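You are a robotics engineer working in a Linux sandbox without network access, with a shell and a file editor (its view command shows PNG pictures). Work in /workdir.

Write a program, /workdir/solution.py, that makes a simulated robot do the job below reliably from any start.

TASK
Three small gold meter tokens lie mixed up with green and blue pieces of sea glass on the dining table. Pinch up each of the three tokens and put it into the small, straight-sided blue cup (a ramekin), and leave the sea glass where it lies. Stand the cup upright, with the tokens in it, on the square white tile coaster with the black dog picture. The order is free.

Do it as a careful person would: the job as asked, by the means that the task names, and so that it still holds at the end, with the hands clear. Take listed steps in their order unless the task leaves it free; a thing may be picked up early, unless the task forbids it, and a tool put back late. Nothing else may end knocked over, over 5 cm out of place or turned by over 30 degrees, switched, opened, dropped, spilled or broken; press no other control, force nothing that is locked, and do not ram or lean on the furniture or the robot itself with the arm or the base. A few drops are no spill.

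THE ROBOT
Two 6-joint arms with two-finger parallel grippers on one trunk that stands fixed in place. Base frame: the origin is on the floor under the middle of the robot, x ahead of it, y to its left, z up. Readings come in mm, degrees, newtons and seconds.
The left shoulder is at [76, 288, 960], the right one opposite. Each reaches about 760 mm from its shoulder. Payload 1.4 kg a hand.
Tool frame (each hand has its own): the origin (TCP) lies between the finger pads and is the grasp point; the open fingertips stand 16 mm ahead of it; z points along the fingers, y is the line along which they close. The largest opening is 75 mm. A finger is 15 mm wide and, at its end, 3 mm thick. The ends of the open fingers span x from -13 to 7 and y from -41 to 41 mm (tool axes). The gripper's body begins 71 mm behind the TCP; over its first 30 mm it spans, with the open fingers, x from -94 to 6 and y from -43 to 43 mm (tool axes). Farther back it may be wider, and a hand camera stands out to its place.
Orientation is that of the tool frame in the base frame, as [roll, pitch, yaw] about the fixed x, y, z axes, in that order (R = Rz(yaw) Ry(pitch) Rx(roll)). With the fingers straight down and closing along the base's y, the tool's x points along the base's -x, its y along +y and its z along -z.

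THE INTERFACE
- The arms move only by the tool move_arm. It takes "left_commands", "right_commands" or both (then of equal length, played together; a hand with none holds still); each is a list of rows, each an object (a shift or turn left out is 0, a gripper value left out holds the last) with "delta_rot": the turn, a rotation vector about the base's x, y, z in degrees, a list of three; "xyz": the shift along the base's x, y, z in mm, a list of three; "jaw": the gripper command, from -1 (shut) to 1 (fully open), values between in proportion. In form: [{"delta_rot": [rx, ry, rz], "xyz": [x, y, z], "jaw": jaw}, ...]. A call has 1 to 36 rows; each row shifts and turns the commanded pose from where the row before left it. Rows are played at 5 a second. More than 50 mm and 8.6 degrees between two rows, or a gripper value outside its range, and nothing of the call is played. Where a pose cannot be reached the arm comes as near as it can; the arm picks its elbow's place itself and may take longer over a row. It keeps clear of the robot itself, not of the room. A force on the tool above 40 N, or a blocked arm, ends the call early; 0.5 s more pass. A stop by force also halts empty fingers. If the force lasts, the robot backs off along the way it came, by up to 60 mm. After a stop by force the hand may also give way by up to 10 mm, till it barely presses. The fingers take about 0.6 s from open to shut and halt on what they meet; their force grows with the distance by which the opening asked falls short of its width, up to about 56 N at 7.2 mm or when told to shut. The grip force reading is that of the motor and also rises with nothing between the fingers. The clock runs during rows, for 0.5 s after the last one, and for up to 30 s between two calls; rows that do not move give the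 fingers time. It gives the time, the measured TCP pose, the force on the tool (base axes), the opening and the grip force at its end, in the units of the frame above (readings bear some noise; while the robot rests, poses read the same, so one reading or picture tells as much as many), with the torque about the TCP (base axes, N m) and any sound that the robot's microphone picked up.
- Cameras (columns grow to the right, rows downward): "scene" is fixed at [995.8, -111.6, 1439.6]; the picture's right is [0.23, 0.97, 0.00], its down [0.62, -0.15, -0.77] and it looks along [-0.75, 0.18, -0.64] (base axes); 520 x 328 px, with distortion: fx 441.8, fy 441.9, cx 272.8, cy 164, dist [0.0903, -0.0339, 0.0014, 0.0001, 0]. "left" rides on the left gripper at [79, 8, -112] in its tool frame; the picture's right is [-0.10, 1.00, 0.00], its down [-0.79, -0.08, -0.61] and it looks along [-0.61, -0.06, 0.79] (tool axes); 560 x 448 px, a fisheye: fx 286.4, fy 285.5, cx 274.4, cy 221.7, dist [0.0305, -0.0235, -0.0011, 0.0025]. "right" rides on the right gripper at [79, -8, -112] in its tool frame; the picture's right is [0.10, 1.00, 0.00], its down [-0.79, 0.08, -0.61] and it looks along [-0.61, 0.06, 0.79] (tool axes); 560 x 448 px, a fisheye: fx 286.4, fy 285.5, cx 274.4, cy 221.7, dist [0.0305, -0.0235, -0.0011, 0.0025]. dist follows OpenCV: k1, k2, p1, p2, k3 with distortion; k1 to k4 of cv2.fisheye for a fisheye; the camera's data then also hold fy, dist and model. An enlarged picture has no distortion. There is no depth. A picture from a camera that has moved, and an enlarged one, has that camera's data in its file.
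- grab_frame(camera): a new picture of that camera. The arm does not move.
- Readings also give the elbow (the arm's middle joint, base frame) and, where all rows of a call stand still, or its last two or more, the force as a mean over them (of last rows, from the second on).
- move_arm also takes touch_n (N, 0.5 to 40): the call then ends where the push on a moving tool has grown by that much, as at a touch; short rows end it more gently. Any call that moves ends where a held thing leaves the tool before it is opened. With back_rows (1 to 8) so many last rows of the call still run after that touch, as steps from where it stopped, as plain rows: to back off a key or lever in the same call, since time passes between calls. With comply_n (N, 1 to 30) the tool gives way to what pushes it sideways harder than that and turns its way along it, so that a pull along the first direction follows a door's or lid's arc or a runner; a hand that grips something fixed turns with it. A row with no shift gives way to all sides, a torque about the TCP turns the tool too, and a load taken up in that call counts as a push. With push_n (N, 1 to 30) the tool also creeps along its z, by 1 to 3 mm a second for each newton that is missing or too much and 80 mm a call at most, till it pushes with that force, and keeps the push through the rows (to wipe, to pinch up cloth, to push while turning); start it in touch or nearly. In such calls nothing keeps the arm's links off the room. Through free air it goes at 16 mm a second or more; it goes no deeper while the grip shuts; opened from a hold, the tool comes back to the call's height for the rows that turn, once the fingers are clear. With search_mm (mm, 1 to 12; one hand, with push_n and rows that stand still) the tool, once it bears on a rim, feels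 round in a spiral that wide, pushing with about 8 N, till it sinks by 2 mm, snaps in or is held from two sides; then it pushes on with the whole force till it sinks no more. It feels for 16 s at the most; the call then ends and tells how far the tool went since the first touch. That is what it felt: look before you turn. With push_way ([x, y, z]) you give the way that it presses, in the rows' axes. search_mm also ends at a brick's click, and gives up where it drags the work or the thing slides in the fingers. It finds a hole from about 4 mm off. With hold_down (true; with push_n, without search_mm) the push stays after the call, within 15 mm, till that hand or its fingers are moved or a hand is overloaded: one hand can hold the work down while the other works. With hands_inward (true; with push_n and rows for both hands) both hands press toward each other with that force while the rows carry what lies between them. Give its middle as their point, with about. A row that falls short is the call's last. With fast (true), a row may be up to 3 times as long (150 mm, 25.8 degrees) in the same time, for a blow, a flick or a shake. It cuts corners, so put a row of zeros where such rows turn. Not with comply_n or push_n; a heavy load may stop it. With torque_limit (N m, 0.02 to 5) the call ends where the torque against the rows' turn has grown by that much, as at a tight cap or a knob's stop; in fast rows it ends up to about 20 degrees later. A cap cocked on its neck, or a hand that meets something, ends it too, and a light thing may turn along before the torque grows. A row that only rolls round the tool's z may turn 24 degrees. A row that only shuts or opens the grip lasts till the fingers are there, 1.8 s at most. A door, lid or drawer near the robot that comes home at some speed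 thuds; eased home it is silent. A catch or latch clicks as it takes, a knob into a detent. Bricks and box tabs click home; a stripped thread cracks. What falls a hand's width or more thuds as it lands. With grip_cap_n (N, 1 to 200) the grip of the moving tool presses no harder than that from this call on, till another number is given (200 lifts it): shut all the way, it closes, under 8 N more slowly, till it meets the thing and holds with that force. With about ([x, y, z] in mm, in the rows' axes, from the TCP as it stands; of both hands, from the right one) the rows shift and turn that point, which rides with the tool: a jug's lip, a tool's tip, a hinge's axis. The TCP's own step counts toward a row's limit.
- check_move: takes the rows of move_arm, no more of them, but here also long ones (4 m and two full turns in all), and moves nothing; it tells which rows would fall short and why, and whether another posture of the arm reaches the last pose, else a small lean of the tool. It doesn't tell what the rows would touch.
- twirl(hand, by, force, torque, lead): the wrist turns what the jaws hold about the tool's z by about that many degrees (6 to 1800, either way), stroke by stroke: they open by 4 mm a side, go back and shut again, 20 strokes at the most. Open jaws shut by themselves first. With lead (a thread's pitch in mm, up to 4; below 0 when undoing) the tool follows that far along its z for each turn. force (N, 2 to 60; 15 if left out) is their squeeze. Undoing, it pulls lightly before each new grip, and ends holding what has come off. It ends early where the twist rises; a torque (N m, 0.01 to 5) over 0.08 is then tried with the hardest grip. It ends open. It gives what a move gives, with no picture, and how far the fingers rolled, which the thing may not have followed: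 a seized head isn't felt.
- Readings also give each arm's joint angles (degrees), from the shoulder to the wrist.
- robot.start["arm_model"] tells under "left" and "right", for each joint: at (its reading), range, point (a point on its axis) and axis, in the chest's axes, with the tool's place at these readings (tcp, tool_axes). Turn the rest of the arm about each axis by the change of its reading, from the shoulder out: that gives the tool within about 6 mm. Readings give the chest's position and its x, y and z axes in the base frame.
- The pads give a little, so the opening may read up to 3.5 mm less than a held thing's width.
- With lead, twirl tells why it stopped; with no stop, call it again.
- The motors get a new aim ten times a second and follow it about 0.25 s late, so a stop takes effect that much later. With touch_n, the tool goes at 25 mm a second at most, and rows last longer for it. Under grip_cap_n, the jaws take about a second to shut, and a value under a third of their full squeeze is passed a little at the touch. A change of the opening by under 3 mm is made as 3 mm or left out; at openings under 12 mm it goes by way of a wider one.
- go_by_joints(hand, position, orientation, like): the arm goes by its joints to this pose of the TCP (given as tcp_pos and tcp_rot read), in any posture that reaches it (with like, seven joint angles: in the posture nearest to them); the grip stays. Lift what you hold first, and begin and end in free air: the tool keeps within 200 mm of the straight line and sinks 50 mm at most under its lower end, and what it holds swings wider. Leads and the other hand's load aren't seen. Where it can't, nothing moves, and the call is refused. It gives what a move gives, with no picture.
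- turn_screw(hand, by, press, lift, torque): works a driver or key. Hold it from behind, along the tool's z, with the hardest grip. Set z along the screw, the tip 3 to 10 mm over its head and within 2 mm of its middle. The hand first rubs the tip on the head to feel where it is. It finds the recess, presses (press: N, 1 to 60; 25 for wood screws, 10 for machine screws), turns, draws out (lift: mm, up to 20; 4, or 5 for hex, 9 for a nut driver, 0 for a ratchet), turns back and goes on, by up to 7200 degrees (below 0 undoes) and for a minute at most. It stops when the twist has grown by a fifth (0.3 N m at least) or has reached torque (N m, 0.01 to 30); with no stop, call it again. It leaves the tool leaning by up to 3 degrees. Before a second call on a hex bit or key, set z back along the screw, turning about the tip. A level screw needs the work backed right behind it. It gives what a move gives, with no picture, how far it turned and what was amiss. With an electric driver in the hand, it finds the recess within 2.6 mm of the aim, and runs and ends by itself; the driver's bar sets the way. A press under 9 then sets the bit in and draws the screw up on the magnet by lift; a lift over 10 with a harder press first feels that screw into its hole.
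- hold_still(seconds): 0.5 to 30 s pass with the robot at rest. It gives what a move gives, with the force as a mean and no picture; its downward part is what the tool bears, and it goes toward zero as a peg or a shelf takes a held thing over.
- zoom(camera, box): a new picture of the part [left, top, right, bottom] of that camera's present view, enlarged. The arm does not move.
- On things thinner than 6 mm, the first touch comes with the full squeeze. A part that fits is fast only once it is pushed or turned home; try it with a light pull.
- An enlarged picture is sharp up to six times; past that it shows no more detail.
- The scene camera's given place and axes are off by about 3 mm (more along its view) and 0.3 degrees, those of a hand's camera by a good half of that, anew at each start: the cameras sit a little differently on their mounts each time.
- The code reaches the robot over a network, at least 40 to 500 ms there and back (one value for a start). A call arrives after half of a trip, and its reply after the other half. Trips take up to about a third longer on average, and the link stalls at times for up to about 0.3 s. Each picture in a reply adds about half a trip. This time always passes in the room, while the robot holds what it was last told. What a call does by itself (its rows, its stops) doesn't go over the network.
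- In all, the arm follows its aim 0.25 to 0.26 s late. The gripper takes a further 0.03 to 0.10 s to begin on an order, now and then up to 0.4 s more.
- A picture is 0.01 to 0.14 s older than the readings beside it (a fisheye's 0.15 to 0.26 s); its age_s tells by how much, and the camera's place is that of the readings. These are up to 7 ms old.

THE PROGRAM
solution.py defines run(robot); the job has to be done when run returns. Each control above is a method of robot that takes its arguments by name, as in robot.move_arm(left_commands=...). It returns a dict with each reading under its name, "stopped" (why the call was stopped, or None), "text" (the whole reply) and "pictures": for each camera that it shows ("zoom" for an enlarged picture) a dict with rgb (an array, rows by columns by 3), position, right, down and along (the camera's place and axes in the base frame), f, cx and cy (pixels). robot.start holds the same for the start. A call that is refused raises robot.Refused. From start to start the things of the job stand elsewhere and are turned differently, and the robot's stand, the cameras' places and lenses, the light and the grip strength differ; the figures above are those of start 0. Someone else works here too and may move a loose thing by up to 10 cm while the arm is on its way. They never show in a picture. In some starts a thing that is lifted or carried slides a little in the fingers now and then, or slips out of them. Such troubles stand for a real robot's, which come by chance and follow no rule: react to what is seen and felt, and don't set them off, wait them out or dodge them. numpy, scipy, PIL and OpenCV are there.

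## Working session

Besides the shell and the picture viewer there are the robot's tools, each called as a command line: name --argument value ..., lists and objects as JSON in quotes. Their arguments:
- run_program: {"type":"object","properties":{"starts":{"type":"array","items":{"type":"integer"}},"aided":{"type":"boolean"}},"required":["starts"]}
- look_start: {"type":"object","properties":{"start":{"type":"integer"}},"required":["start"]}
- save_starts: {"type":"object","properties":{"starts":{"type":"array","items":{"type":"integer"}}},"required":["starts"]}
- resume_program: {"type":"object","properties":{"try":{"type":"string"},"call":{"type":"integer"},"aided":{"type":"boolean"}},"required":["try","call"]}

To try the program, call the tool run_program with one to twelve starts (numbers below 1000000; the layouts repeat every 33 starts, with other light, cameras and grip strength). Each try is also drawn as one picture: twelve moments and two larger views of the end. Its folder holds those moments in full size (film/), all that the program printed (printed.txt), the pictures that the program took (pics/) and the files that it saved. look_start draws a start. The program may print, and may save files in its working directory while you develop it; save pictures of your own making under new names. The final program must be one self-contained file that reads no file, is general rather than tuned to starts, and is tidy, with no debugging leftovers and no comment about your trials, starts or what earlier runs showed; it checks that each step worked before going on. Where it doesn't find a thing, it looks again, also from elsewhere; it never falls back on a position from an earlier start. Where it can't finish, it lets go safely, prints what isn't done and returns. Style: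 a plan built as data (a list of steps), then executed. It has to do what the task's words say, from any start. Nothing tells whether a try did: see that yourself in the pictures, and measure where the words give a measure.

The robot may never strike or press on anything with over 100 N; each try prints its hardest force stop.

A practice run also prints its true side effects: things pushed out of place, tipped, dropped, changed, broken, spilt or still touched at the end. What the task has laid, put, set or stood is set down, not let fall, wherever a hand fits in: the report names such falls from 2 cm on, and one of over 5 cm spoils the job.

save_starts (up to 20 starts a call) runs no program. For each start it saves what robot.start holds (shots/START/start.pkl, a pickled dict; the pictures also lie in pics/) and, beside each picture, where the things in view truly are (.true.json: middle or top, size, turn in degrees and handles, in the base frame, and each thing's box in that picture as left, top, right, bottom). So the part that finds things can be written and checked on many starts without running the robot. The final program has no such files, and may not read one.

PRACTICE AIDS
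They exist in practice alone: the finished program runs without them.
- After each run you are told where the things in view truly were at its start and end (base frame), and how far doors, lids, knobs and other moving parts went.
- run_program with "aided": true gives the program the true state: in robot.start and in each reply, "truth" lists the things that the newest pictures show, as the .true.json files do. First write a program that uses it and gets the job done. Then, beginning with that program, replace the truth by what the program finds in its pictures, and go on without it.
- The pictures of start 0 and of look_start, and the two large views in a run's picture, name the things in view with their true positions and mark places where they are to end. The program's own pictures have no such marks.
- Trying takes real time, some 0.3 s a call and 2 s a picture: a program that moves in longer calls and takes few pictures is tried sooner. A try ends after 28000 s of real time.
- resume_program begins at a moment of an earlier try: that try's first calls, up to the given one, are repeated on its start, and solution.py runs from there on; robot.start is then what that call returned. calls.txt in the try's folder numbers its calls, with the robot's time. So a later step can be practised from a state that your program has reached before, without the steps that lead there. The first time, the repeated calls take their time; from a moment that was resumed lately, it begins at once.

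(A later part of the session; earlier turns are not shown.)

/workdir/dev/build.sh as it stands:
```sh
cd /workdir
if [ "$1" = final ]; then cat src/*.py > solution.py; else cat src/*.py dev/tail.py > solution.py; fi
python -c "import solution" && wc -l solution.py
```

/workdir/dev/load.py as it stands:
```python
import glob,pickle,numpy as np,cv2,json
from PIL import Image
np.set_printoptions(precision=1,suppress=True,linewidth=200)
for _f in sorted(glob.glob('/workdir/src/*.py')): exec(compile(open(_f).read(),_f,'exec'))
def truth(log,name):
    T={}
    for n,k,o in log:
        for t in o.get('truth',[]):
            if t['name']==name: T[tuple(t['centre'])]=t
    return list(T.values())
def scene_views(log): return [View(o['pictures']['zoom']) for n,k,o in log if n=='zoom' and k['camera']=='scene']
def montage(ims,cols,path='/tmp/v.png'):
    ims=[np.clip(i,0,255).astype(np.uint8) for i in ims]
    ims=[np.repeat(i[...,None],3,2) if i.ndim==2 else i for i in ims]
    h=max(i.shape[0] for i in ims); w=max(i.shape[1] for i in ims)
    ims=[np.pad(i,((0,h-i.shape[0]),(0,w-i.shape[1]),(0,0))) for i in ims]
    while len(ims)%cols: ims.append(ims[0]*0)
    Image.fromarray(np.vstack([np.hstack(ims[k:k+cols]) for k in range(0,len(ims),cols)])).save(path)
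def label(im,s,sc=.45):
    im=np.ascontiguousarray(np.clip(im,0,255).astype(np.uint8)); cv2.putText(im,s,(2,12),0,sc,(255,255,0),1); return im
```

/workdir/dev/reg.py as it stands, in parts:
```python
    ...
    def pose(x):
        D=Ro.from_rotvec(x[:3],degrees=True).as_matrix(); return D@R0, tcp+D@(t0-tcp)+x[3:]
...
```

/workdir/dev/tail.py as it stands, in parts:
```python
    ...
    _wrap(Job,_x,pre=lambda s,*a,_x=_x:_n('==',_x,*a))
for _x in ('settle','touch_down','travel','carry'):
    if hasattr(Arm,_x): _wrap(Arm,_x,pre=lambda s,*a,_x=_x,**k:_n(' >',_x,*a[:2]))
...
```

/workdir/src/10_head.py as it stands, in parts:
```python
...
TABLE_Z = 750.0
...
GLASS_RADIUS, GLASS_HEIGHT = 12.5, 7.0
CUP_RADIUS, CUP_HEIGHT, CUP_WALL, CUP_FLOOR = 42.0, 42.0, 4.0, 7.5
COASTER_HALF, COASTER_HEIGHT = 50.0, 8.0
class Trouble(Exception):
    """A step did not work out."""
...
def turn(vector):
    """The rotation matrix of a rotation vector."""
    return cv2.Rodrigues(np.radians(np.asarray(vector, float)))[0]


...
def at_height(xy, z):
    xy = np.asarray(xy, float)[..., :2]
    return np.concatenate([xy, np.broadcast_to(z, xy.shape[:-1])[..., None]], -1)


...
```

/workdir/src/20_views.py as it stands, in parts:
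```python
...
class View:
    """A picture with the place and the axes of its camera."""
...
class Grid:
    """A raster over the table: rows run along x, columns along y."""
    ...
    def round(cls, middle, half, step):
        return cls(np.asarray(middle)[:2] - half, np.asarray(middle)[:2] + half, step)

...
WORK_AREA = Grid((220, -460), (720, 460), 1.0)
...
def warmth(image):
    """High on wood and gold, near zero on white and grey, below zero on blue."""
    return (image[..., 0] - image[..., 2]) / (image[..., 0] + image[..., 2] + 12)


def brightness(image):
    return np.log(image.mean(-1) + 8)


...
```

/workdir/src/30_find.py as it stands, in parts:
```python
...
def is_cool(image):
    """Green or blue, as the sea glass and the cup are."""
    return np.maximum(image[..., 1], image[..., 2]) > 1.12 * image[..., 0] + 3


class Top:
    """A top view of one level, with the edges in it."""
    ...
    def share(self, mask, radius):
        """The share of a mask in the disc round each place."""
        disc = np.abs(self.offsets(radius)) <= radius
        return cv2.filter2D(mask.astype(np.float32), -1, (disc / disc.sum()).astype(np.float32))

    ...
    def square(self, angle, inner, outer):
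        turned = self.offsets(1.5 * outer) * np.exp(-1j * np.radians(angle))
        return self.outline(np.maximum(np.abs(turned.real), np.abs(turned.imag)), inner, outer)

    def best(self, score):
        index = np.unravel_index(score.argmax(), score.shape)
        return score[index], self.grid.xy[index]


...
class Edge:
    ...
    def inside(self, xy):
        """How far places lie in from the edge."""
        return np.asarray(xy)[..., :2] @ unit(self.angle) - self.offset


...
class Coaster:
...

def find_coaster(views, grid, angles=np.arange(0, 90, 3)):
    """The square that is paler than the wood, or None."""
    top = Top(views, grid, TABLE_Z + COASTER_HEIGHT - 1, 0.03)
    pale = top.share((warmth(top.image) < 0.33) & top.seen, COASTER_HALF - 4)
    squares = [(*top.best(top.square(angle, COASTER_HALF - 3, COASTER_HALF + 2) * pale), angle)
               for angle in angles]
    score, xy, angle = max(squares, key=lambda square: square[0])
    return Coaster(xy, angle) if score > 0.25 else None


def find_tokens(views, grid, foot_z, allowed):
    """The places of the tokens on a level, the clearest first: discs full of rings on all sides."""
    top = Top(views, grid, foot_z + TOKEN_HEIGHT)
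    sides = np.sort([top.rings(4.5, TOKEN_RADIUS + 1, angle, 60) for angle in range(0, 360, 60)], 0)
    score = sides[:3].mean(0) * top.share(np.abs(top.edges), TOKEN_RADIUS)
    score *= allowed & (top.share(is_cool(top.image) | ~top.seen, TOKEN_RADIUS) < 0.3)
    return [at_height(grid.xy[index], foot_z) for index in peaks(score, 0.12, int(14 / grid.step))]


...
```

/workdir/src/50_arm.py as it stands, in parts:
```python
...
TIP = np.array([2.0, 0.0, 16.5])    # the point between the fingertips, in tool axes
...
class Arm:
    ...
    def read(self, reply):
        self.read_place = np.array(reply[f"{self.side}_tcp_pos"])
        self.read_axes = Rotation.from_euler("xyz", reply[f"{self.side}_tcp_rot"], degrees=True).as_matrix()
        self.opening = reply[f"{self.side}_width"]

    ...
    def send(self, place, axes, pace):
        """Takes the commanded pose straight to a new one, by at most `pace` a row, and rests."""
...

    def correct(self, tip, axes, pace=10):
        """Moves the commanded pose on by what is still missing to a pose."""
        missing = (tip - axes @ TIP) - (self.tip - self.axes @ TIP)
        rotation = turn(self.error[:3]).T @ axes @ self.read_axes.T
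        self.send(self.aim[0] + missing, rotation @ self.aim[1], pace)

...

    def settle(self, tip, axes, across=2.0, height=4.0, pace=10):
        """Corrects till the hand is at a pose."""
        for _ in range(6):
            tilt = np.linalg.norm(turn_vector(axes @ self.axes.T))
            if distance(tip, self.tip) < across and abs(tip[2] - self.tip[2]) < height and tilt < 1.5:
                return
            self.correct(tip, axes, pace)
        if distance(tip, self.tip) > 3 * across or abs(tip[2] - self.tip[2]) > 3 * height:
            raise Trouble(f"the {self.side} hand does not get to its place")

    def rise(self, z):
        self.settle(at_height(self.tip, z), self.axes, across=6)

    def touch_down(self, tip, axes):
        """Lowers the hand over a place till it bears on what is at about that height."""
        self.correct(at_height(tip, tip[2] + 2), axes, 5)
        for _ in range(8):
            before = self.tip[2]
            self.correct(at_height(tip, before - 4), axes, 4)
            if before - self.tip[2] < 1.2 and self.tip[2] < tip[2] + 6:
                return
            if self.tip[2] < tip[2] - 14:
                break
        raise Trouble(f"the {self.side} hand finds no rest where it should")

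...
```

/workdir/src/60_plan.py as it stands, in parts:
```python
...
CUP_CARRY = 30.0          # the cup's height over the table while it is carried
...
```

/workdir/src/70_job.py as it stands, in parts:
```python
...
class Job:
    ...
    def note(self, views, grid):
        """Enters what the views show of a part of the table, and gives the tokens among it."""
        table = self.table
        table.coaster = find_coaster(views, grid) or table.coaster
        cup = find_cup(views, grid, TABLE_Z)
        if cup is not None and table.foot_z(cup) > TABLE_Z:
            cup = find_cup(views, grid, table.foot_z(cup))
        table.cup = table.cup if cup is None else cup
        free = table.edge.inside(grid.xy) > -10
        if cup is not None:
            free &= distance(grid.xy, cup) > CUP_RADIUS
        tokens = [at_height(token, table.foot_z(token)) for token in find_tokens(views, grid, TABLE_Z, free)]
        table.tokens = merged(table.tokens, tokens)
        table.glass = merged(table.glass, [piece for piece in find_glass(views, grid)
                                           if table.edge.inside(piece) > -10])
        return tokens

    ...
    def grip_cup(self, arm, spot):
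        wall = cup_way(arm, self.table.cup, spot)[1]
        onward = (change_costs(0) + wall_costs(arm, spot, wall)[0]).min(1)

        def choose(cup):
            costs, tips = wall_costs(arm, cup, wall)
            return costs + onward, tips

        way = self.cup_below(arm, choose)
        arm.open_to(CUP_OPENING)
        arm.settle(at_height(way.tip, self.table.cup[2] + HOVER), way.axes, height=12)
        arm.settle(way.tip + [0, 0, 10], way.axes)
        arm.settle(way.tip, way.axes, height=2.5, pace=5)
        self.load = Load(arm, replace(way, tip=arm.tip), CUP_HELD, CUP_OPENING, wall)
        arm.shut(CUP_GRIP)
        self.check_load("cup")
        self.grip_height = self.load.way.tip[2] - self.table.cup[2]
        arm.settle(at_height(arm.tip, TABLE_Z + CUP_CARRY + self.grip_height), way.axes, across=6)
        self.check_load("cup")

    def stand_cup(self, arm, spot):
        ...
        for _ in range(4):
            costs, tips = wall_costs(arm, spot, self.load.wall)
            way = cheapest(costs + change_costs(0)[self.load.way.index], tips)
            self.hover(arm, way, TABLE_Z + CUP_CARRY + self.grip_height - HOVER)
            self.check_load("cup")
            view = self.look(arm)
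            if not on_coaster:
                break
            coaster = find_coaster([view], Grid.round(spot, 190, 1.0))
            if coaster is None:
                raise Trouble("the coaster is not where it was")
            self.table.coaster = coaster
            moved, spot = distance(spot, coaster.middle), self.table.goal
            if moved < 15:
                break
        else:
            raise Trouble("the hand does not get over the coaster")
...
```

View /workdir/runs/006_start0/film.png

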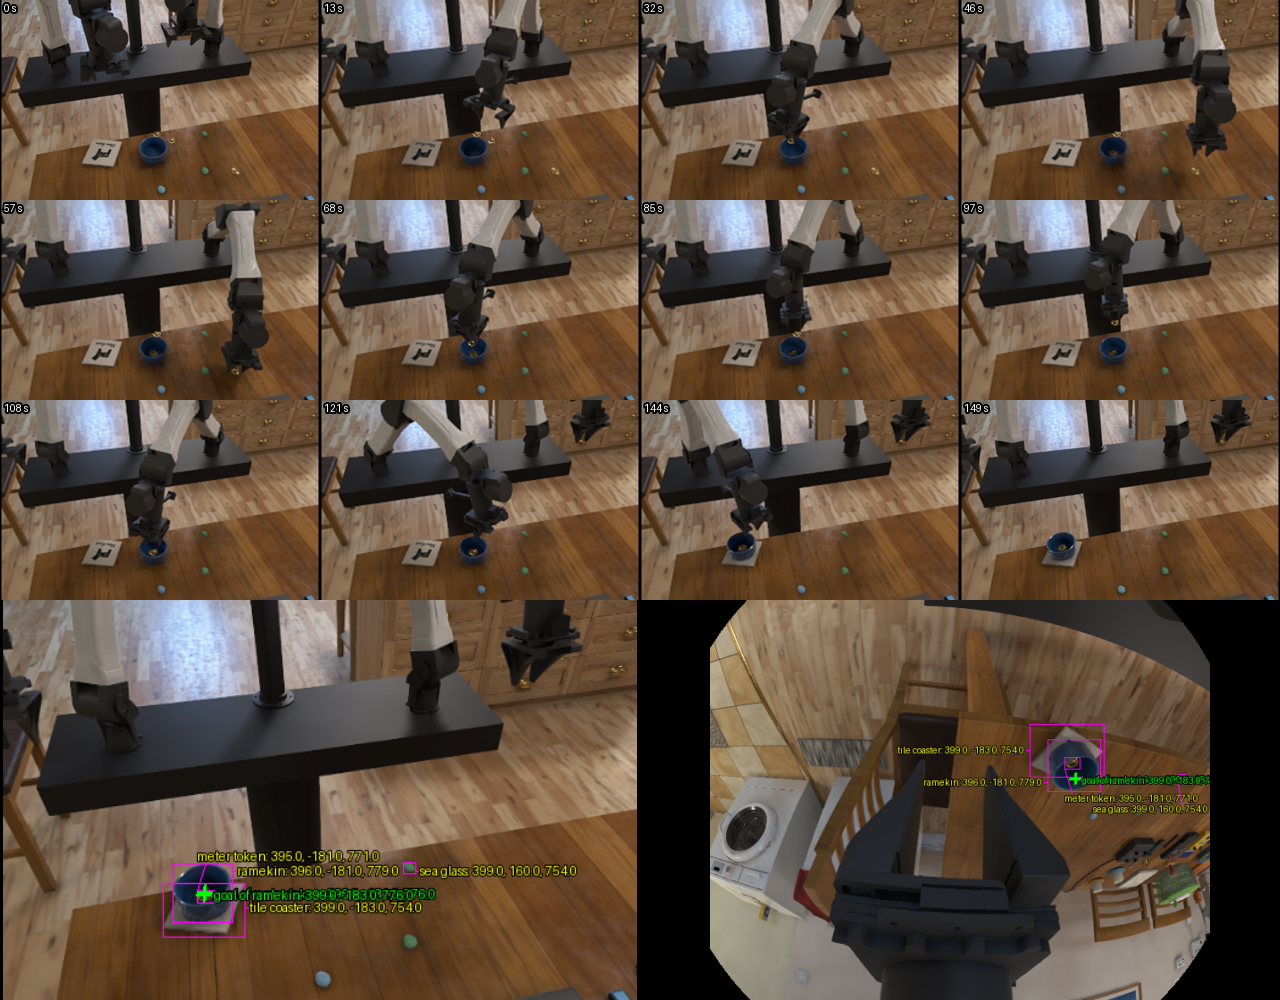

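```bash
cd /workdir; wc -l src/*.py; sed -e 's/, /,/g' runs/006_start0/notes.txt | awk '/== pinch/{c++} c!=2 && !(c==3 && !g) {print} /== grip/{g=1}' | cut -c1-150
```

```text
   51 src/10_head.py
  114 src/20_views.py
  127 src/30_find.py
   69 src/40_align.py
  154 src/50_arm.py
  186 src/60_plan.py
  280 src/70_job.py
  981 total
0     tip [244.7,115.8,1012.0] y0 l-0.3 r-0.2 lag [0.0,0.0,0.0] F [-0.0,1.0,-0.0] w 75.20 0.00 
0     tip [306.6,-127.9,967.2] y0 l0.2 r-0.2 lag [0.0,0.0,0.0] F [0.0,1.0,0.0] w 75.20 0.00 
0 == let_go
0 == survey
0  > travel [230.0,400.0,985.0] y-0 l10.0 r0.0
1     tip [227.5,399.1,983.3] y0 l9.3 r0.3 lag [-2.3,-1.0,-1.7] F [0.0,-1.0,-0.0] w 75.20 0.10 
1  > travel [230.0,-400.0,985.0] y-0 l10.0 r0.0
2     tip [229.8,-399.2,983.8] y-0 l9.7 r-0.2 lag [-0.1,0.9,-1.2] F [-1.0,0.0,-1.0] w 75.20 0.00 
7    find_coaster co[402.0,-182.0]@69
7    find_cup [450.0,-27.0,750.0]
7    find_tokens ([365.0,1.0,750.0] [405.0,43.0,750.0] [565.0,201.0,750.0])
7 == pinch_token left [405.0,43.0,750.0]
7  > travel [405.0,43.0,825.0] y-45 l20.0 r0.0
8     tip [403.0,46.0,826.6] y-45 l19.5 r0.1 lag [-1.9,2.8,1.6] F [-4.0,3.0,1.0] w 75.20 0.00 
9   align [-2.7,-1.1,0.9,0.8,-0.8,7.0] 0.42
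9    find_coaster co[480.0,-72.0]@21
9    find_cup [449.0,-26.0,750.0]
9    find_tokens ([403.0,47.0,750.0] [363.0,0.0,750.0])
10     tip [406.5,42.4,834.2] y-44 l22.9 r-1.1 lag [0.3,0.9,2.0] F [-1.0,1.0,1.0] w 40.00 0.00 
10  > settle [403.0,47.0,810.0] y-45 l20.0 r0.0
11     tip [403.9,45.5,812.5] y-45 l20.6 r-0.4 lag [1.1,-0.4,4.5] F [-0.0,1.0,2.0] w 40.00 0.10 
11  > settle [403.0,47.0,772.0] y-45 l20.0 r0.0
12     tip [403.0,45.1,771.6] y-45 l19.8 r0.3 lag [1.1,-2.4,4.1] F [0.0,1.0,2.0] w 40.00 0.00 
13   align [-2.6,-1.3,1.1,3.0,-1.9,4.9] 0.37
13    find_tokens ([404.5,48.0,750.0])
13  > settle [404.5,48.0,764.0] y-45 l20.0 r0.0
14     tip [404.5,47.3,764.8] y-45 l19.9 r0.4 lag [1.1,-3.1,4.9] F [0.0,-2.0,1.0] w 40.00 0.00 
14  > touch_down [404.5,48.0,750.0] y-45 l20.0 r0.0
15     tip [404.4,49.5,752.7] y-45 l19.9 r-0.2 lag [1.1,-1.6,5.7] F [-1.0,-0.0,4.0] w 40.00 0.00 
16     tip [404.0,49.0,752.6] y-45 l19.9 r-0.2 lag [0.6,-0.5,9.6] F [-2.0,1.0,5.0] w 40.00 0.10 
17     tip [407.1,46.9,752.8] y-45 l20.8 r0.2 lag [3.4,-2.5,9.7] F [-1.0,1.0,5.0] w 22.80 21.80 
17  > settle [407.1,46.9,810.0] y-45 l20.8 r0.2
18     tip [399.7,53.0,790.6] y-45 l18.3 r-0.2 lag [-3.4,3.2,-9.5] F [0.0,-1.0,-2.0] w 22.80 21.90 
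19     tip [408.1,46.5,811.4] y-45 l21.0 r0.1 lag [-2.4,2.8,-8.2] F [-3.0,2.0,-2.0] w 22.80 22.00 
19 == lay_token_in_cup left None
19  > carry [447.2,-24.2,810.0] y-45 l20.0 r0.0
20     tip [448.4,-27.3,820.1] y-45 l21.4 r0.0 lag [-1.5,-0.1,1.9] F [-6.0,5.0,-0.0] w 22.80 21.90 
21   align [-3.0,-1.1,0.9,1.4,-0.5,4.5] 0.33
21    find_cup [449.0,-25.0,750.0]
21  > settle [447.2,-23.2,810.0] y-45 l20.0 r0.0
22     tip [446.9,-24.4,810.8] y-45 l20.2 r-0.3 lag [-1.9,-1.2,2.7] F [-5.0,3.0,0.0] w 22.80 22.60 
22  > settle [447.2,-23.2,775.5] y-45 l20.0 r0.0
23     tip [449.6,-25.2,779.7] y-45 l20.1 r0.0 lag [0.5,-3.2,6.8] F [1.0,0.0,1.0] w 22.80 22.10 
24     tip [447.4,-22.4,773.7] y-45 l19.8 r0.0 lag [0.7,-2.4,5.0] F [1.0,-2.0,1.0] w 22.80 22.50 
24  > settle [447.2,-23.2,761.5] y-45 l20.0 r0.0
25     tip [447.3,-23.3,762.4] y-45 l20.0 r0.0 lag [0.8,-2.5,5.9] F [-1.0,-1.0,2.0] w 22.80 22.10 
26     tip [447.2,-23.3,762.4] y-45 l20.0 r0.0 lag [0.7,-2.5,5.9] F [-2.0,2.0,1.0] w 30.80 0.10 
26  > settle [447.2,-23.3,815.0] y-45 l20.0 r0.0
27     tip [442.7,-18.5,796.4] y-45 l18.1 r-0.2 lag [-3.4,2.0,-12.6] F [-1.0,1.0,-2.0] w 30.80 0.00 
28     tip [449.0,-23.5,817.4] y-45 l20.4 r0.3 lag [-1.7,1.8,-10.2] F [1.0,0.0,-2.0] w 30.80 0.00 
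29   align [-2.8,-1.0,1.0,1.1,-1.6,3.7] 0.33
29    holds_gold True
75  > travel [230.0,400.0,985.0] y-0 l10.0 r0.0
76     tip [230.9,400.2,982.9] y0 l9.6 r0.2 lag [1.0,0.2,-2.0] F [-3.0,-2.0,-4.0] w 30.80 0.00 
76  > travel [422.2,5.0,825.0] y35 l15.0 r0.0
77     tip [423.5,5.0,828.0] y35 l15.4 r0.2 lag [1.3,-0.1,2.9] F [-5.0,-5.0,-0.0] w 75.20 0.10 
78   align [2.6,1.4,-1.1,-1.8,-2.2,1.6] 0.43
78    find_cup [449.0,-27.0,750.0]
79     tip [421.7,3.9,829.1] y34 l15.7 r3.1 lag [1.7,0.3,2.4] F [-5.0,-3.0,-0.0] w 36.00 0.10 
79  > settle [422.2,3.0,810.0] y35 l15.0 r0.0
80     tip [423.0,3.6,814.8] y35 l15.2 r0.4 lag [2.5,0.8,7.2] F [0.0,-0.0,2.0] w 36.00 0.10 
80  > settle [422.2,3.0,780.0] y35 l15.0 r0.0
81     tip [421.2,3.0,780.3] y35 l15.1 r0.1 lag [1.6,0.7,7.5] F [-1.0,-2.0,1.0] w 36.00 0.00 
81  > settle [422.2,3.0,770.0] y35 l15.0 r0.0
82     tip [419.3,1.3,766.6] y35 l14.1 r0.0 lag [-1.0,-0.9,4.1] F [-4.0,-4.0,1.0] w 36.00 0.00 
83     tip [422.7,3.5,767.6] y35 l15.0 r-0.2 lag [-0.6,-0.4,1.7] F [-0.0,-0.0,1.0] w 36.00 0.10 
84     tip [423.8,4.0,767.9] y35 l15.1 r-0.2 lag [0.5,0.1,2.0] F [-3.0,-4.0,-0.0] w 5.60 52.60 
84  > settle [423.8,4.0,797.6] y35 l15.0 r0.0
85     tip [417.7,-1.3,781.6] y35 l13.1 r-0.4 lag [-5.1,-4.8,-13.9] F [3.0,2.0,-4.0] w 5.60 53.00 
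86     tip [423.6,4.7,795.8] y35 l14.7 r-0.0 lag [-5.3,-4.1,-15.6] F [0.0,1.0,-3.0] w 5.60 53.00 
86 == stand_cup right [402.0,-182.0,758.0]
86  > carry [380.8,-147.8,797.6] y25 l15.0 r-0.0
87     tip [380.1,-144.1,807.5] y24 l15.6 r0.2 lag [-6.1,-0.5,-5.7] F [3.0,3.0,-3.0] w 5.60 52.70 
88   align [3.2,0.9,-0.9,-2.8,1.0,0.9] 0.43
88    find_coaster co[401.0,-182.0]@69
88    find_cup [402.2,-176.7,789.3]
88  > settle [378.0,-145.9,789.4] y25 l15.0 r-0.0
89     tip [381.8,-143.8,796.4] y25 l16.4 r0.3 lag [-2.7,1.3,1.3] F [-0.0,1.0,0.0] w 5.60 52.80 
90     tip [378.5,-145.6,788.9] y25 l15.3 r0.2 lag [-2.3,1.5,0.8] F [-0.0,-0.0,-0.0] w 5.60 52.80 
90  > touch_down [378.0,-145.9,775.4] y25 l15.0 r-0.0
91     tip [377.0,-146.0,778.0] y25 l15.0 r0.0 lag [-3.3,1.3,1.4] F [0.0,0.0,0.0] w 5.60 52.50 
92     tip [377.2,-146.3,774.0] y25 l14.8 r0.0 lag [-4.0,0.9,1.4] F [-1.0,-1.0,1.0] w 5.60 51.90 
93     tip [377.6,-146.2,773.8] y25 l14.8 r0.0 lag [-4.4,0.5,5.2] F [-4.0,-2.0,3.0] w 5.60 53.00 
94     tip [379.6,-145.6,772.2] y25 l15.1 r0.0 lag [-2.5,1.1,3.6] F [-3.0,-1.0,3.0] w 36.40 0.00 
94  > settle [379.6,-145.6,823.0] y25 l15.1 r0.0
95     tip [378.3,-146.9,814.4] y25 l14.4 r-0.0 lag [-3.6,-0.1,-5.0] F [-0.0,-0.0,-1.0] w 36.40 0.00 
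96     tip [379.9,-145.9,823.0] y25 l15.1 r-0.3 lag [-3.4,-0.3,-5.0] F [-1.0,-1.0,-3.0] w 36.40 0.10 
96 == let_go
96 == survey
96  > travel [230.0,-400.0,985.0] y-0 l10.0 r0.0
97     tip [227.9,-397.8,984.3] y-0 l9.5 r0.2 lag [-1.9,2.2,-0.7] F [-0.0,1.0,-2.0] w 36.40 0.00 
102    find_coaster co[404.0,-182.0]@69
102    find_cup [390.0,-182.0,750.0]
102    find_cup [400.0,-181.0,758.0]
102    find_tokens ()
102 == let_go
```

```bash
cd /workdir; cat >> dev/load.py <<'EOF'
def hand_views(run):
    log=pickle.load(open(run+'/log.pkl','rb')); out={}
    for i,place,axes,tip,ax in pickle.load(open(run+'/views.pkl','rb')):
        v=View(log[i][2]['pictures'][log[i][1]['camera']]); v.place,v.axes,v.tip,v.tool=place,axes,tip,ax; out[i]=v
    return log,out
def scene_at(log,i):
    V=[]
    while log[i][0]=='zoom': V.append(View(log[i][2]['pictures']['zoom'])); i-=1
    return V
EOF
cat > dev/t9.py <<'EOF'
exec(open('/workdir/dev/load.py').read())
log,H=hand_views('runs/006_start0')
def sc(views,grid):
    top = Top(views, grid, TABLE_Z + COASTER_HEIGHT - 1, 0.03); cool=is_cool(top.image); w=warmth(top.image)
    pale = top.share((w < 0.33)&~cool & top.seen, COASTER_HALF - 4)
    s=max([(*top.best(top.square(a, 47, 52)),a) for a in range(0,90,3)],key=lambda x:x[0])
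    return '%.2f %s %d pale %.2f'%(s[0],s[1],s[2],top.grid.read(pale,s[1][None,None])[0,0])
for i,v in H.items(): print(i,sc([v],Grid.round(v.tip,170,1.)))
print(sc(scene_at(log,102),WORK_AREA))
ims=[label(H[i].rgb,str(i)) for i in (9,13,21,29,78,88)]
montage(ims,3)
EOF
python dev/t9.py
```

```text
9 0.43 [480.1 -71.6] 21 pale -0.00
13 0.34 [293.4   5.1] 6 pale 0.93
21 0.50 [ 401.7 -182. ] 69 pale 1.00
29 0.49 [ 401.6 -182.7] 69 pale 1.00
31 0.29 [651.8 247.7] 0 pale 0.30
36 0.22 [711.9 281. ] 3 pale 0.76
44 0.51 [ 403.6 -182. ] 69 pale 1.00
52 0.49 [ 403.3 -182.9] 69 pale 1.00
54 0.29 [399.1  93.3] 0 pale 0.00
59 0.29 [395.9  93.4] 0 pale 0.00
67 0.51 [ 403.3 -182.5] 69 pale 1.00
75 0.49 [ 403.3 -182.7] 69 pale 1.00
78 0.36 [476.3 -12.5] 45 pale 0.08
88 0.41 [ 401.2 -181.7] 69 pale 0.47
0.52 [ 404. -182.] 69 pale 0.42
```

View /tmp/v.png

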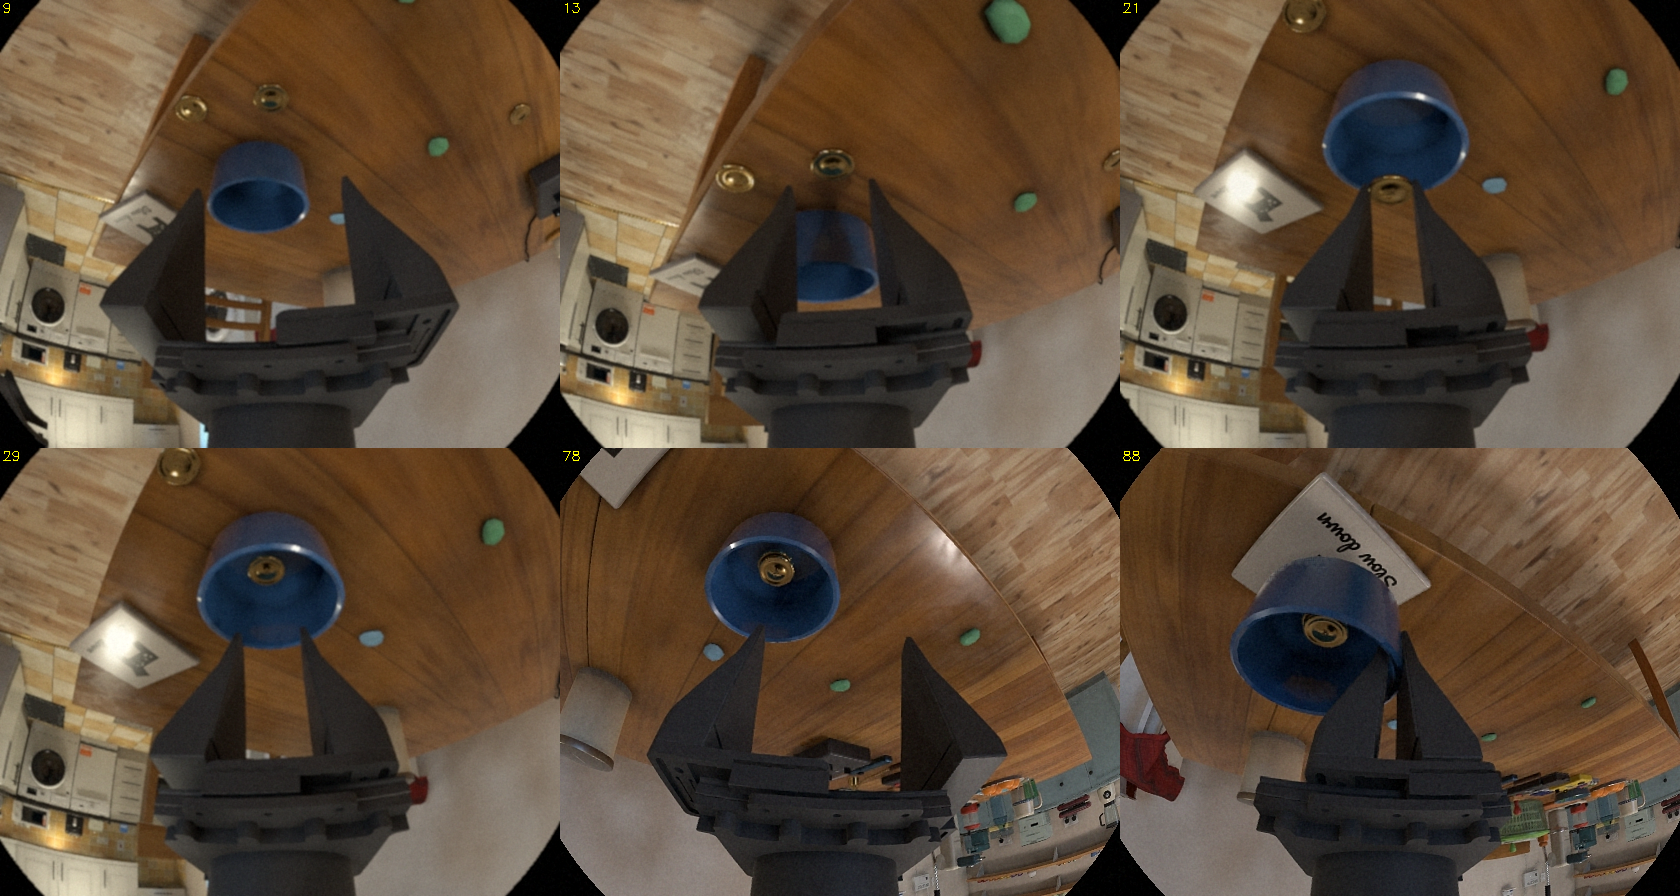

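```bash
cd /workdir; python - <<'EOF'
def sub(f,a,b):
    s=open(f).read(); assert s.count(a)==1,(f,a,s.count(a)); open(f,'w').write(s.replace(a,b))
s=open('src/30_find.py').read()
a=s.index('def find_coaster'); b=s.index('def find_tokens')
s=s[:a]+'''def find_coaster(views, grid, edge, least=0.25):
    """The white square on the table, or None. The cup may hide half of it."""
    top = Top(views, grid, TABLE_Z + COASTER_HEIGHT - 1, 0.03)
    on_table, light = edge.inside(grid.xy) > 15, brightness(top.image)
    usual = np.median(light[top.seen & on_table]) if (top.seen & on_table).any() else np.inf
    white = top.seen & (warmth(top.image) < 0.33) & ~is_cool(top.image) & (light > usual - 0.1)
    likely = on_table * np.minimum(top.share(white, COASTER_HALF) / 0.25, 1)
    squares = [(*top.best(top.square(angle, COASTER_HALF - 3, COASTER_HALF + 2) * likely), angle)
               for angle in range(0, 90, 3)]
    score, xy, angle = max(squares, key=lambda square: square[0])
    return Coaster(xy, angle) if score > least else None


'''+s[b:]
open('src/30_find.py','w').write(s)
sub('src/10_head.py','42.0, 42.0, 4.0, 7.5','42.0, 42.0, 4.0, 5.5')
sub('src/70_job.py','table.coaster = find_coaster(views, grid) or table.coaster','table.coaster = find_coaster(views, grid, table.edge, 0.45 if table.coaster else 0.3) or table.coaster')
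sub('src/70_job.py','find_coaster([view], Grid.round(spot, 190, 1.0))','find_coaster([view], Grid.round(spot, 190, 1.0), self.table.edge)')
s=open('src/50_arm.py').read()
a=s.index('    def correct'); b=s.index('    def settle')
s=s[:a]+'''    def correct(self, tip, axes, pace=10, lowest=-np.inf):
        """Moves the commanded pose on by what is still missing to a pose."""
        place = self.aim[0] + (tip - axes @ TIP) - (self.tip - self.axes @ TIP)
        place[2] = max(place[2], lowest - (axes @ TIP)[2] - self.error[5])
        self.send(place, turn(self.error[:3]).T @ axes @ self.read_axes.T @ self.aim[1], pace)

    def carry(self, tip, axes, pace):
        """Goes across to a pose. Friction lets go on the way, so the command stays at its height or above."""
        self.correct(tip, axes, pace, lowest=tip[2])

'''+s[b:]
a=s.index('    def rise'); b=s.index('    def touch_down')
s=s[:a]+'''    def rise(self, z):
        """Goes straight up, in short stages because the joints break free one after the other."""
        start, axes = self.tip, self.axes
        for _ in range(14):
            if self.tip[2] > z - 3:
                return
            self.correct(at_height(start, min(self.tip[2] + 12, z)), axes)
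        raise Trouble(f"the {self.side} hand does not come up")

'''+s[b:]
open('src/50_arm.py','w').write(s)
sub('src/70_job.py','arm.settle(at_height(arm.tip, TABLE_Z + CUP_CARRY + self.grip_height), way.axes, across=6)','arm.rise(TABLE_Z + CUP_CARRY + self.grip_height)')
sub('dev/tail.py',"('settle','touch_down','travel','carry')","('settle','touch_down','travel','carry','rise')")
EOF
sh dev/build.sh
cat > dev/sum.py <<'EOF'
import sys,glob,re,numpy as np
for d in sorted(glob.glob('/workdir/runs/%s_start*'%sys.argv[1]),key=lambda d:int(d.split('start')[-1])):
    L=open(d+'/notes.txt').read().split('\n')
    fits=[float(l.split()[-1]) for l in L if ' align ' in l]
    print(d.split('/')[-1],'calls',L[-2].split()[0],'minfit %.2f'%min(fits,default=0),'search',sum('== search' in l for l in L),[l for l in L if '!!!!' in l or 'Error' in l or 'reach' in l][:6])
EOF
```

```text
1038 solution.py
```

run_program --starts '[2,11,12,16,23,30]'

```text
start 2: the program ran to its end; ended at 492 s after 352 calls; force stops 0; side effects: none; picture: runs/007_start2/film.png
truly, at the start (base frame, mm): meter token middle [314.0, -62.0, 751.0], turned 127.0 degrees; ramekin middle [390.0, -47.0, 771.0], turned 119.0 degrees; meter token middle [320.0, -15.0, 751.0], turned 177.0 degrees; meter token middle [497.0, -16.0, 751.0], turned 94.0 degrees; tile coaster middle [371.0, -289.0, 754.0], turned 15.0 degrees; sea glass middle [349.0, 110.0, 754.0], turned 180.0 degrees; sea glass middle [491.0, 60.0, 754.0], turned 180.0 degrees; sea glass middle [521.0, -80.0, 754.0], turned 180.0 degrees; candle lid middle [700.0, -200.0, 852.0], turned 180.0 degrees; jar candle middle [700.0, -200.0, 800.0], turned 180.0 degrees
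truly, at the end (base frame, mm): meter token middle [374.0, -291.0, 771.0], turned 46.0 degrees; ramekin middle [371.0, -290.0, 779.0], turned 102.0 degrees; meter token middle [373.0, -290.0, 768.0], turned 121.0 degrees; meter token middle [370.0, -289.0, 765.0], turned 93.0 degrees; tile coaster middle [371.0, -289.0, 754.0], turned 15.0 degrees; sea glass middle [349.0, 110.0, 754.0], turned 180.0 degrees; remote control battery flap middle [602.0, 450.0, 768.0], turned to -0.0 degrees (shut 0.0, open 125.0)
truly, parts that move: remote control battery flap turns from 0 (shut) to 125 (open) degrees: -0 at the start, -0 to -0 on the way, -0 at the end; front charger bay slides from 0 (shut) to 0 (open) mm: -0 at the start, -0 to -0 on the way, -0 at the end; back charger bay slides from 0 (shut) to 0 (open) mm: -0 at the start, -0 to -0 on the way, -0 at the end
Looking again: the token is not in the fingers.
Looking again: the token is not in the fingers.
Looking again: the token is not in the fingers.
Looking again: the right arm was stopped: stopped in row 3 (right hand): the held thing left the tool; the commanded pose is now the measured one.
Looking again: the token is not in the fingers.
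Looking again: the right arm was stopped: stopped in row 3 (right hand): the held thing left the tool; the commanded pose is now the measured one.
Looking again: the right hand does not get to its place.

start 11: the program ran to its end; ended at 220 s after 176 calls; force stops 0; side effects: none; picture: runs/007_start11/film.png
truly, at the start (base frame, mm): meter token middle [506.0, 14.0, 751.0], turned 89.0 degrees; ramekin middle [559.0, 88.0, 771.0], turned -85.0 degrees; meter token middle [558.0, 159.0, 751.0], turned 34.0 degrees; meter token middle [540.0, 211.0, 751.0], turned -77.0 degrees; tile coaster middle [536.0, -207.0, 754.0], turned 45.0 degrees; sea glass middle [499.0, 160.0, 754.0], turned -180.0 degrees; sea glass middle [641.0, 111.0, 754.0], turned -180.0 degrees
truly, at the end (base frame, mm): meter token middle [531.0, -209.0, 765.0], turned 69.0 degrees; ramekin middle [534.0, -210.0, 779.0], turned -102.0 degrees; meter token middle [531.0, -211.0, 771.0], turned 70.0 degrees; meter token middle [535.0, -213.0, 768.0], turned -112.0 degrees; tile coaster middle [536.0, -207.0, 754.0], turned 45.0 degrees; sea glass middle [499.0, 160.0, 754.0], turned -180.0 degrees
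truly, parts that move: back charger bay slides from 0 (shut) to 0 (open) mm: -0 at the start, -0 to -0 on the way, -0 at the end; front charger bay slides from 0 (shut) to 0 (open) mm: -0 at the start, -0 to -0 on the way, -0 at the end; lighter switch slides from 0 (shut) to 10 (open) mm: 0 at the start, 0 to 0 on the way, 0 at the end; remote control battery flap turns from 0 (shut) to 125 (open) degrees: -0 at the start, -0 to -0 on the way, -0 at the end; remote control channel up button slides from 0 (shut) to 2 (open) mm: -0 at the start, -0 to -0 on the way, -0 at the end

start 12: the program ran to its end; ended at 264 s after 175 calls; force stops 0; side effects: none; picture: runs/007_start12/film.png
truly, at the start (base frame, mm): meter token middle [371.0, -7.0, 751.0], turned 154.0 degrees; ramekin middle [480.0, -40.0, 771.0], turned 180.0 degrees; meter token middle [491.0, 32.0, 751.0], turned -101.0 degrees; meter token middle [449.0, 122.0, 751.0], turned -103.0 degrees; tile coaster middle [445.0, -176.0, 754.0], turned -109.0 degrees; sea glass middle [399.0, 110.0, 754.0], turned 180.0 degrees; sea glass middle [541.0, 60.0, 754.0], turned 180.0 degrees; sea glass middle [571.0, -80.0, 754.0], turned 180.0 degrees
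truly, at the end (base frame, mm): ramekin middle [444.0, -180.0, 779.0], turned 174.0 degrees; meter token middle [442.0, -180.0, 771.0], turned -121.0 degrees; meter token middle [444.0, -180.0, 768.0], turned -111.0 degrees; tile coaster middle [445.0, -176.0, 754.0], turned -109.0 degrees; sea glass middle [399.0, 110.0, 754.0], turned 180.0 degrees
truly, parts that move: back charger bay slides from 0 (shut) to 0 (open) mm: -0 at the start, -0 to -0 on the way, -0 at the end; front charger bay slides from 0 (shut) to 0 (open) mm: -0 at the start, -0 to -0 on the way, -0 at the end; remote control battery flap turns from 0 (shut) to 125 (open) degrees: -0 at the start, -0 to -0 on the way, -0 at the end; lighter switch slides from 0 (shut) to 10 (open) mm: 0 at the start, 0 to 0 on the way, 0 at the end; remote control channel up button slides from 0 (shut) to 2 (open) mm: -0 at the start, -0 to -0 on the way, -0 at the end
Looking again: the token is not in the fingers.

start 16: the program ran to its end; ended at 620 s after 485 calls; force stops 0; side effects: ramekin is still touched; picture: runs/007_start16/film.png
truly, at the start (base frame, mm): meter token middle [455.0, 95.0, 751.0], turned 61.0 degrees; ramekin middle [506.0, 19.0, 771.0], turned 0.0 degrees; meter token middle [420.0, -13.0, 751.0], turned -61.0 degrees; meter token middle [538.0, 88.0, 751.0], turned 7.0 degrees; tile coaster middle [450.0, -138.0, 754.0], turned -116.0 degrees; sea glass middle [449.0, 160.0, 754.0], turned 180.0 degrees; sea glass middle [591.0, 110.0, 754.0], turned 180.0 degrees; sea glass middle [621.0, -30.0, 754.0], turned 180.0 degrees
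truly, at the end (base frame, mm): meter token middle [439.0, -140.0, 766.0], turned 56.0 degrees; ramekin middle [443.0, -148.0, 779.0], turned 15.0 degrees; meter token middle [434.0, -126.0, 768.0], turned -57.0 degrees; meter token middle [439.0, -125.0, 771.0], turned -20.0 degrees; tile coaster middle [450.0, -138.0, 754.0], turned -116.0 degrees; sea glass middle [621.0, -30.0, 754.0], turned 180.0 degrees; sea glass middle [591.0, 110.0, 754.0], turned 180.0 degrees; jar candle middle [800.0, -150.0, 800.0], turned 180.0 degrees; sea glass middle [449.0, 160.0, 754.0], turned 180.0 degrees; candle lid middle [800.0, -150.0, 852.0], turned 180.0 degrees
truly, parts that move: back charger bay slides from 0 (shut) to 0 (open) mm: -0 at the start, -0 to -0 on the way, -0 at the end; front charger bay slides from 0 (shut) to 0 (open) mm: -0 at the start, -0 to -0 on the way, -0 at the end; lighter switch slides from 0 (shut) to 10 (open) mm: 0 at the start, 0 to 0 on the way, 0 at the end; remote control battery flap turns from 0 (shut) to 125 (open) degrees: -0 at the start, -0 to -0 on the way, -0 at the end
Looking again: the left arm was stopped: stopped in row 2 (left hand): the held thing left the tool; the commanded pose is now the measured one.
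Looking again: the token is not in the fingers.
Looking again: the token is not in the fingers.
Looking again: the token is not in the fingers.
Looking again: the token is not in the fingers.
Looking again: the token is not in the fingers.
Looking again: the token is not in the fingers.
Looking again: the token is not in the fingers.
Looking again: the token is not in the fingers.
Looking again: the token is not in the fingers.
Looking again: the token is no longer under the hand.
Looking again: the right hand finds no rest where it should.
k (most recent call last):
  File "solution.py", line 1035, in run
    try: _run(_R[0])
         ~~~~^^^^^^^
  File "solution.py", line 989, in run
    job.let_go()
    ~~~~~~~~~~^^
  File "solution.py", line 1016, in g
    out=f(*a,**k)
  File "solution.py", line 855, in let_go
    arm.touch_down(home, load.way.axes)
    ~~~~~~~~~~~~~~^^^^^^^^^^^^^^^^^^^^^
  File "solution.py", line 1016, in g
    out=f(*a,**k)
  File "solution.py", line 515, in touch_down
    raise Trouble(f"the {self.side} hand finds no rest where it should")
<run_path>.Trouble: the right hand finds no rest where it should

start 23: the program ran to its end; ended at 172 s after 141 calls; force stops 0; side effects: none; picture: runs/007_start23/film.png
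truly, at the start (base frame, mm): meter token middle [566.0, -34.0, 751.0], turned -69.0 degrees; ramekin middle [423.0, -17.0, 771.0], turned -139.0 degrees; meter token middle [409.0, 78.0, 751.0], turned -61.0 degrees; meter token middle [371.0, 42.0, 751.0], turned -157.0 degrees; tile coaster middle [501.0, -148.0, 754.0], turned -29.0 degrees; sea glass middle [310.0, 42.0, 754.0], turned -135.0 degrees; sea glass middle [445.0, 107.0, 754.0], turned -135.0 degrees; sea glass middle [566.0, 29.0, 754.0], turned -135.0 degrees; back charger bay middle [504.0, 327.0, 786.0], slid to -0.0 (shut 0.0, open 0.0); front charger bay middle [475.0, 357.0, 786.0], slid to -0.0 (shut 0.0, open 0.0); battery charger middle [486.0, 334.0, 765.0], turned -135.0 degrees
truly, at the end (base frame, mm): meter token middle [502.0, -147.0, 771.0], turned -90.0 degrees; ramekin middle [500.0, -148.0, 779.0], turned -158.0 degrees; meter token middle [496.0, -144.0, 765.0], turned -67.0 degrees; meter token middle [500.0, -151.0, 768.0], turned -173.0 degrees; tile coaster middle [501.0, -148.0, 754.0], turned -29.0 degrees; remote control battery flap middle [249.0, 461.0, 768.0], turned to -0.0 degrees (shut 0.0, open 125.0); remote control channel up button middle [317.0, 504.0, 772.0], slid to -0.0 (shut 0.0, open 2.0); remote control channel down button middle [292.0, 530.0, 772.0], slid to -0.0 (shut 0.0, open 2.0); remote control middle [299.0, 511.0, 760.0], turned -45.0 degrees; candle snuffer middle [387.0, 472.0, 766.0], turned -45.0 degrees; remote control power button middle [343.0, 555.0, 772.0], slid to -0.0 (shut 0.0, open 2.0); lighter switch middle [433.0, 433.0, 767.0], slid to 0.0 (shut 0.0, open 10.0); arc lighter middle [448.0, 448.0, 757.0], turned -45.0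 degrees; front charger bay middle [475.0, 357.0, 786.0], slid to -0.0 (shut 0.0, open 0.0); battery charger middle [486.0, 334.0, 765.0], turned -135.0 degrees; back charger bay middle [504.0, 327.0, 786.0], slid to -0.0 (shut 0.0, open 0.0)
truly, parts that move: back charger bay slides from 0 (shut) to 0 (open) mm: -0 at the start, -0 to -0 on the way, -0 at the end; front charger bay slides from 0 (shut) to 0 (open) mm: -0 at the start, -0 to -0 on the way, -0 at the end; remote control battery flap turns from 0 (shut) to 125 (open) degrees: -0 at the start, -0 to -0 on the way, -0 at the end; remote control channel up button slides from 0 (shut) to 2 (open) mm: -0 at the start, -0 to -0 on the way, -0 at the end; remote control channel down button slides from 0 (shut) to 2 (open) mm: -0 at the start, -0 to -0 on the way, -0 at the end; battery tester test button slides from 0 (shut) to 2 (open) mm: -0 at the start, -0 to -0 on the way, -0 at the end; remote control power button slides from 0 (shut) to 2 (open) mm: -0 at the start, -0 to -0 on the way, -0 at the end; lighter switch slides from 0 (shut) to 10 (open) mm: 0 at the start, 0 to 0 on the way, 0 at the end

start 30: the program ran to its end; ended at 201 s after 142 calls; force stops 0; side effects: none; picture: runs/007_start30/film.png
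truly, at the start (base frame, mm): meter token middle [499.0, -2.0, 751.0], turned 27.0 degrees; ramekin middle [563.0, 25.0, 771.0], turned -175.0 degrees; meter token middle [473.0, 85.0, 751.0], turned 62.0 degrees; meter token middle [559.0, 218.0, 751.0], turned 58.0 degrees; tile coaster middle [525.0, -193.0, 754.0], turned 96.0 degrees; sea glass middle [499.0, 160.0, 754.0], turned 180.0 degrees; sea glass middle [641.0, 110.0, 754.0], turned 180.0 degrees; sea glass middle [671.0, -30.0, 754.0], turned 180.0 degrees
truly, at the end (base frame, mm): meter token middle [528.0, -197.0, 771.0], turned 4.0 degrees; ramekin middle [524.0, -197.0, 779.0], turned -171.0 degrees; meter token middle [528.0, -197.0, 768.0], turned 52.0 degrees; tile coaster middle [525.0, -193.0, 754.0], turned 96.0 degrees; sea glass middle [499.0, 160.0, 754.0], turned 180.0 degrees
truly, parts that move: back charger bay slides from 0 (shut) to 0 (open) mm: -0 at the start, -0 to -0 on the way, -0 at the end; front charger bay slides from 0 (shut) to 0 (open) mm: -0 at the start, -0 to -0 on the way, -0 at the end; lighter switch slides from 0 (shut) to 10 (open) mm: 0 at the start, 0 to 0 on the way, 0 at the end; remote control battery flap turns from 0 (shut) to 125 (open) degrees: -0 at the start, -0 to -0 on the way, -0 at the end; remote control channel up button slides from 0 (shut) to 2 (open) mm: -0 at the start, -0 to -0 on the way, -0 at the end; remote control channel down button slides from 0 (shut) to 2 (open) mm: -0 at the start, -0 to -0 on the way, -0 at the end
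```

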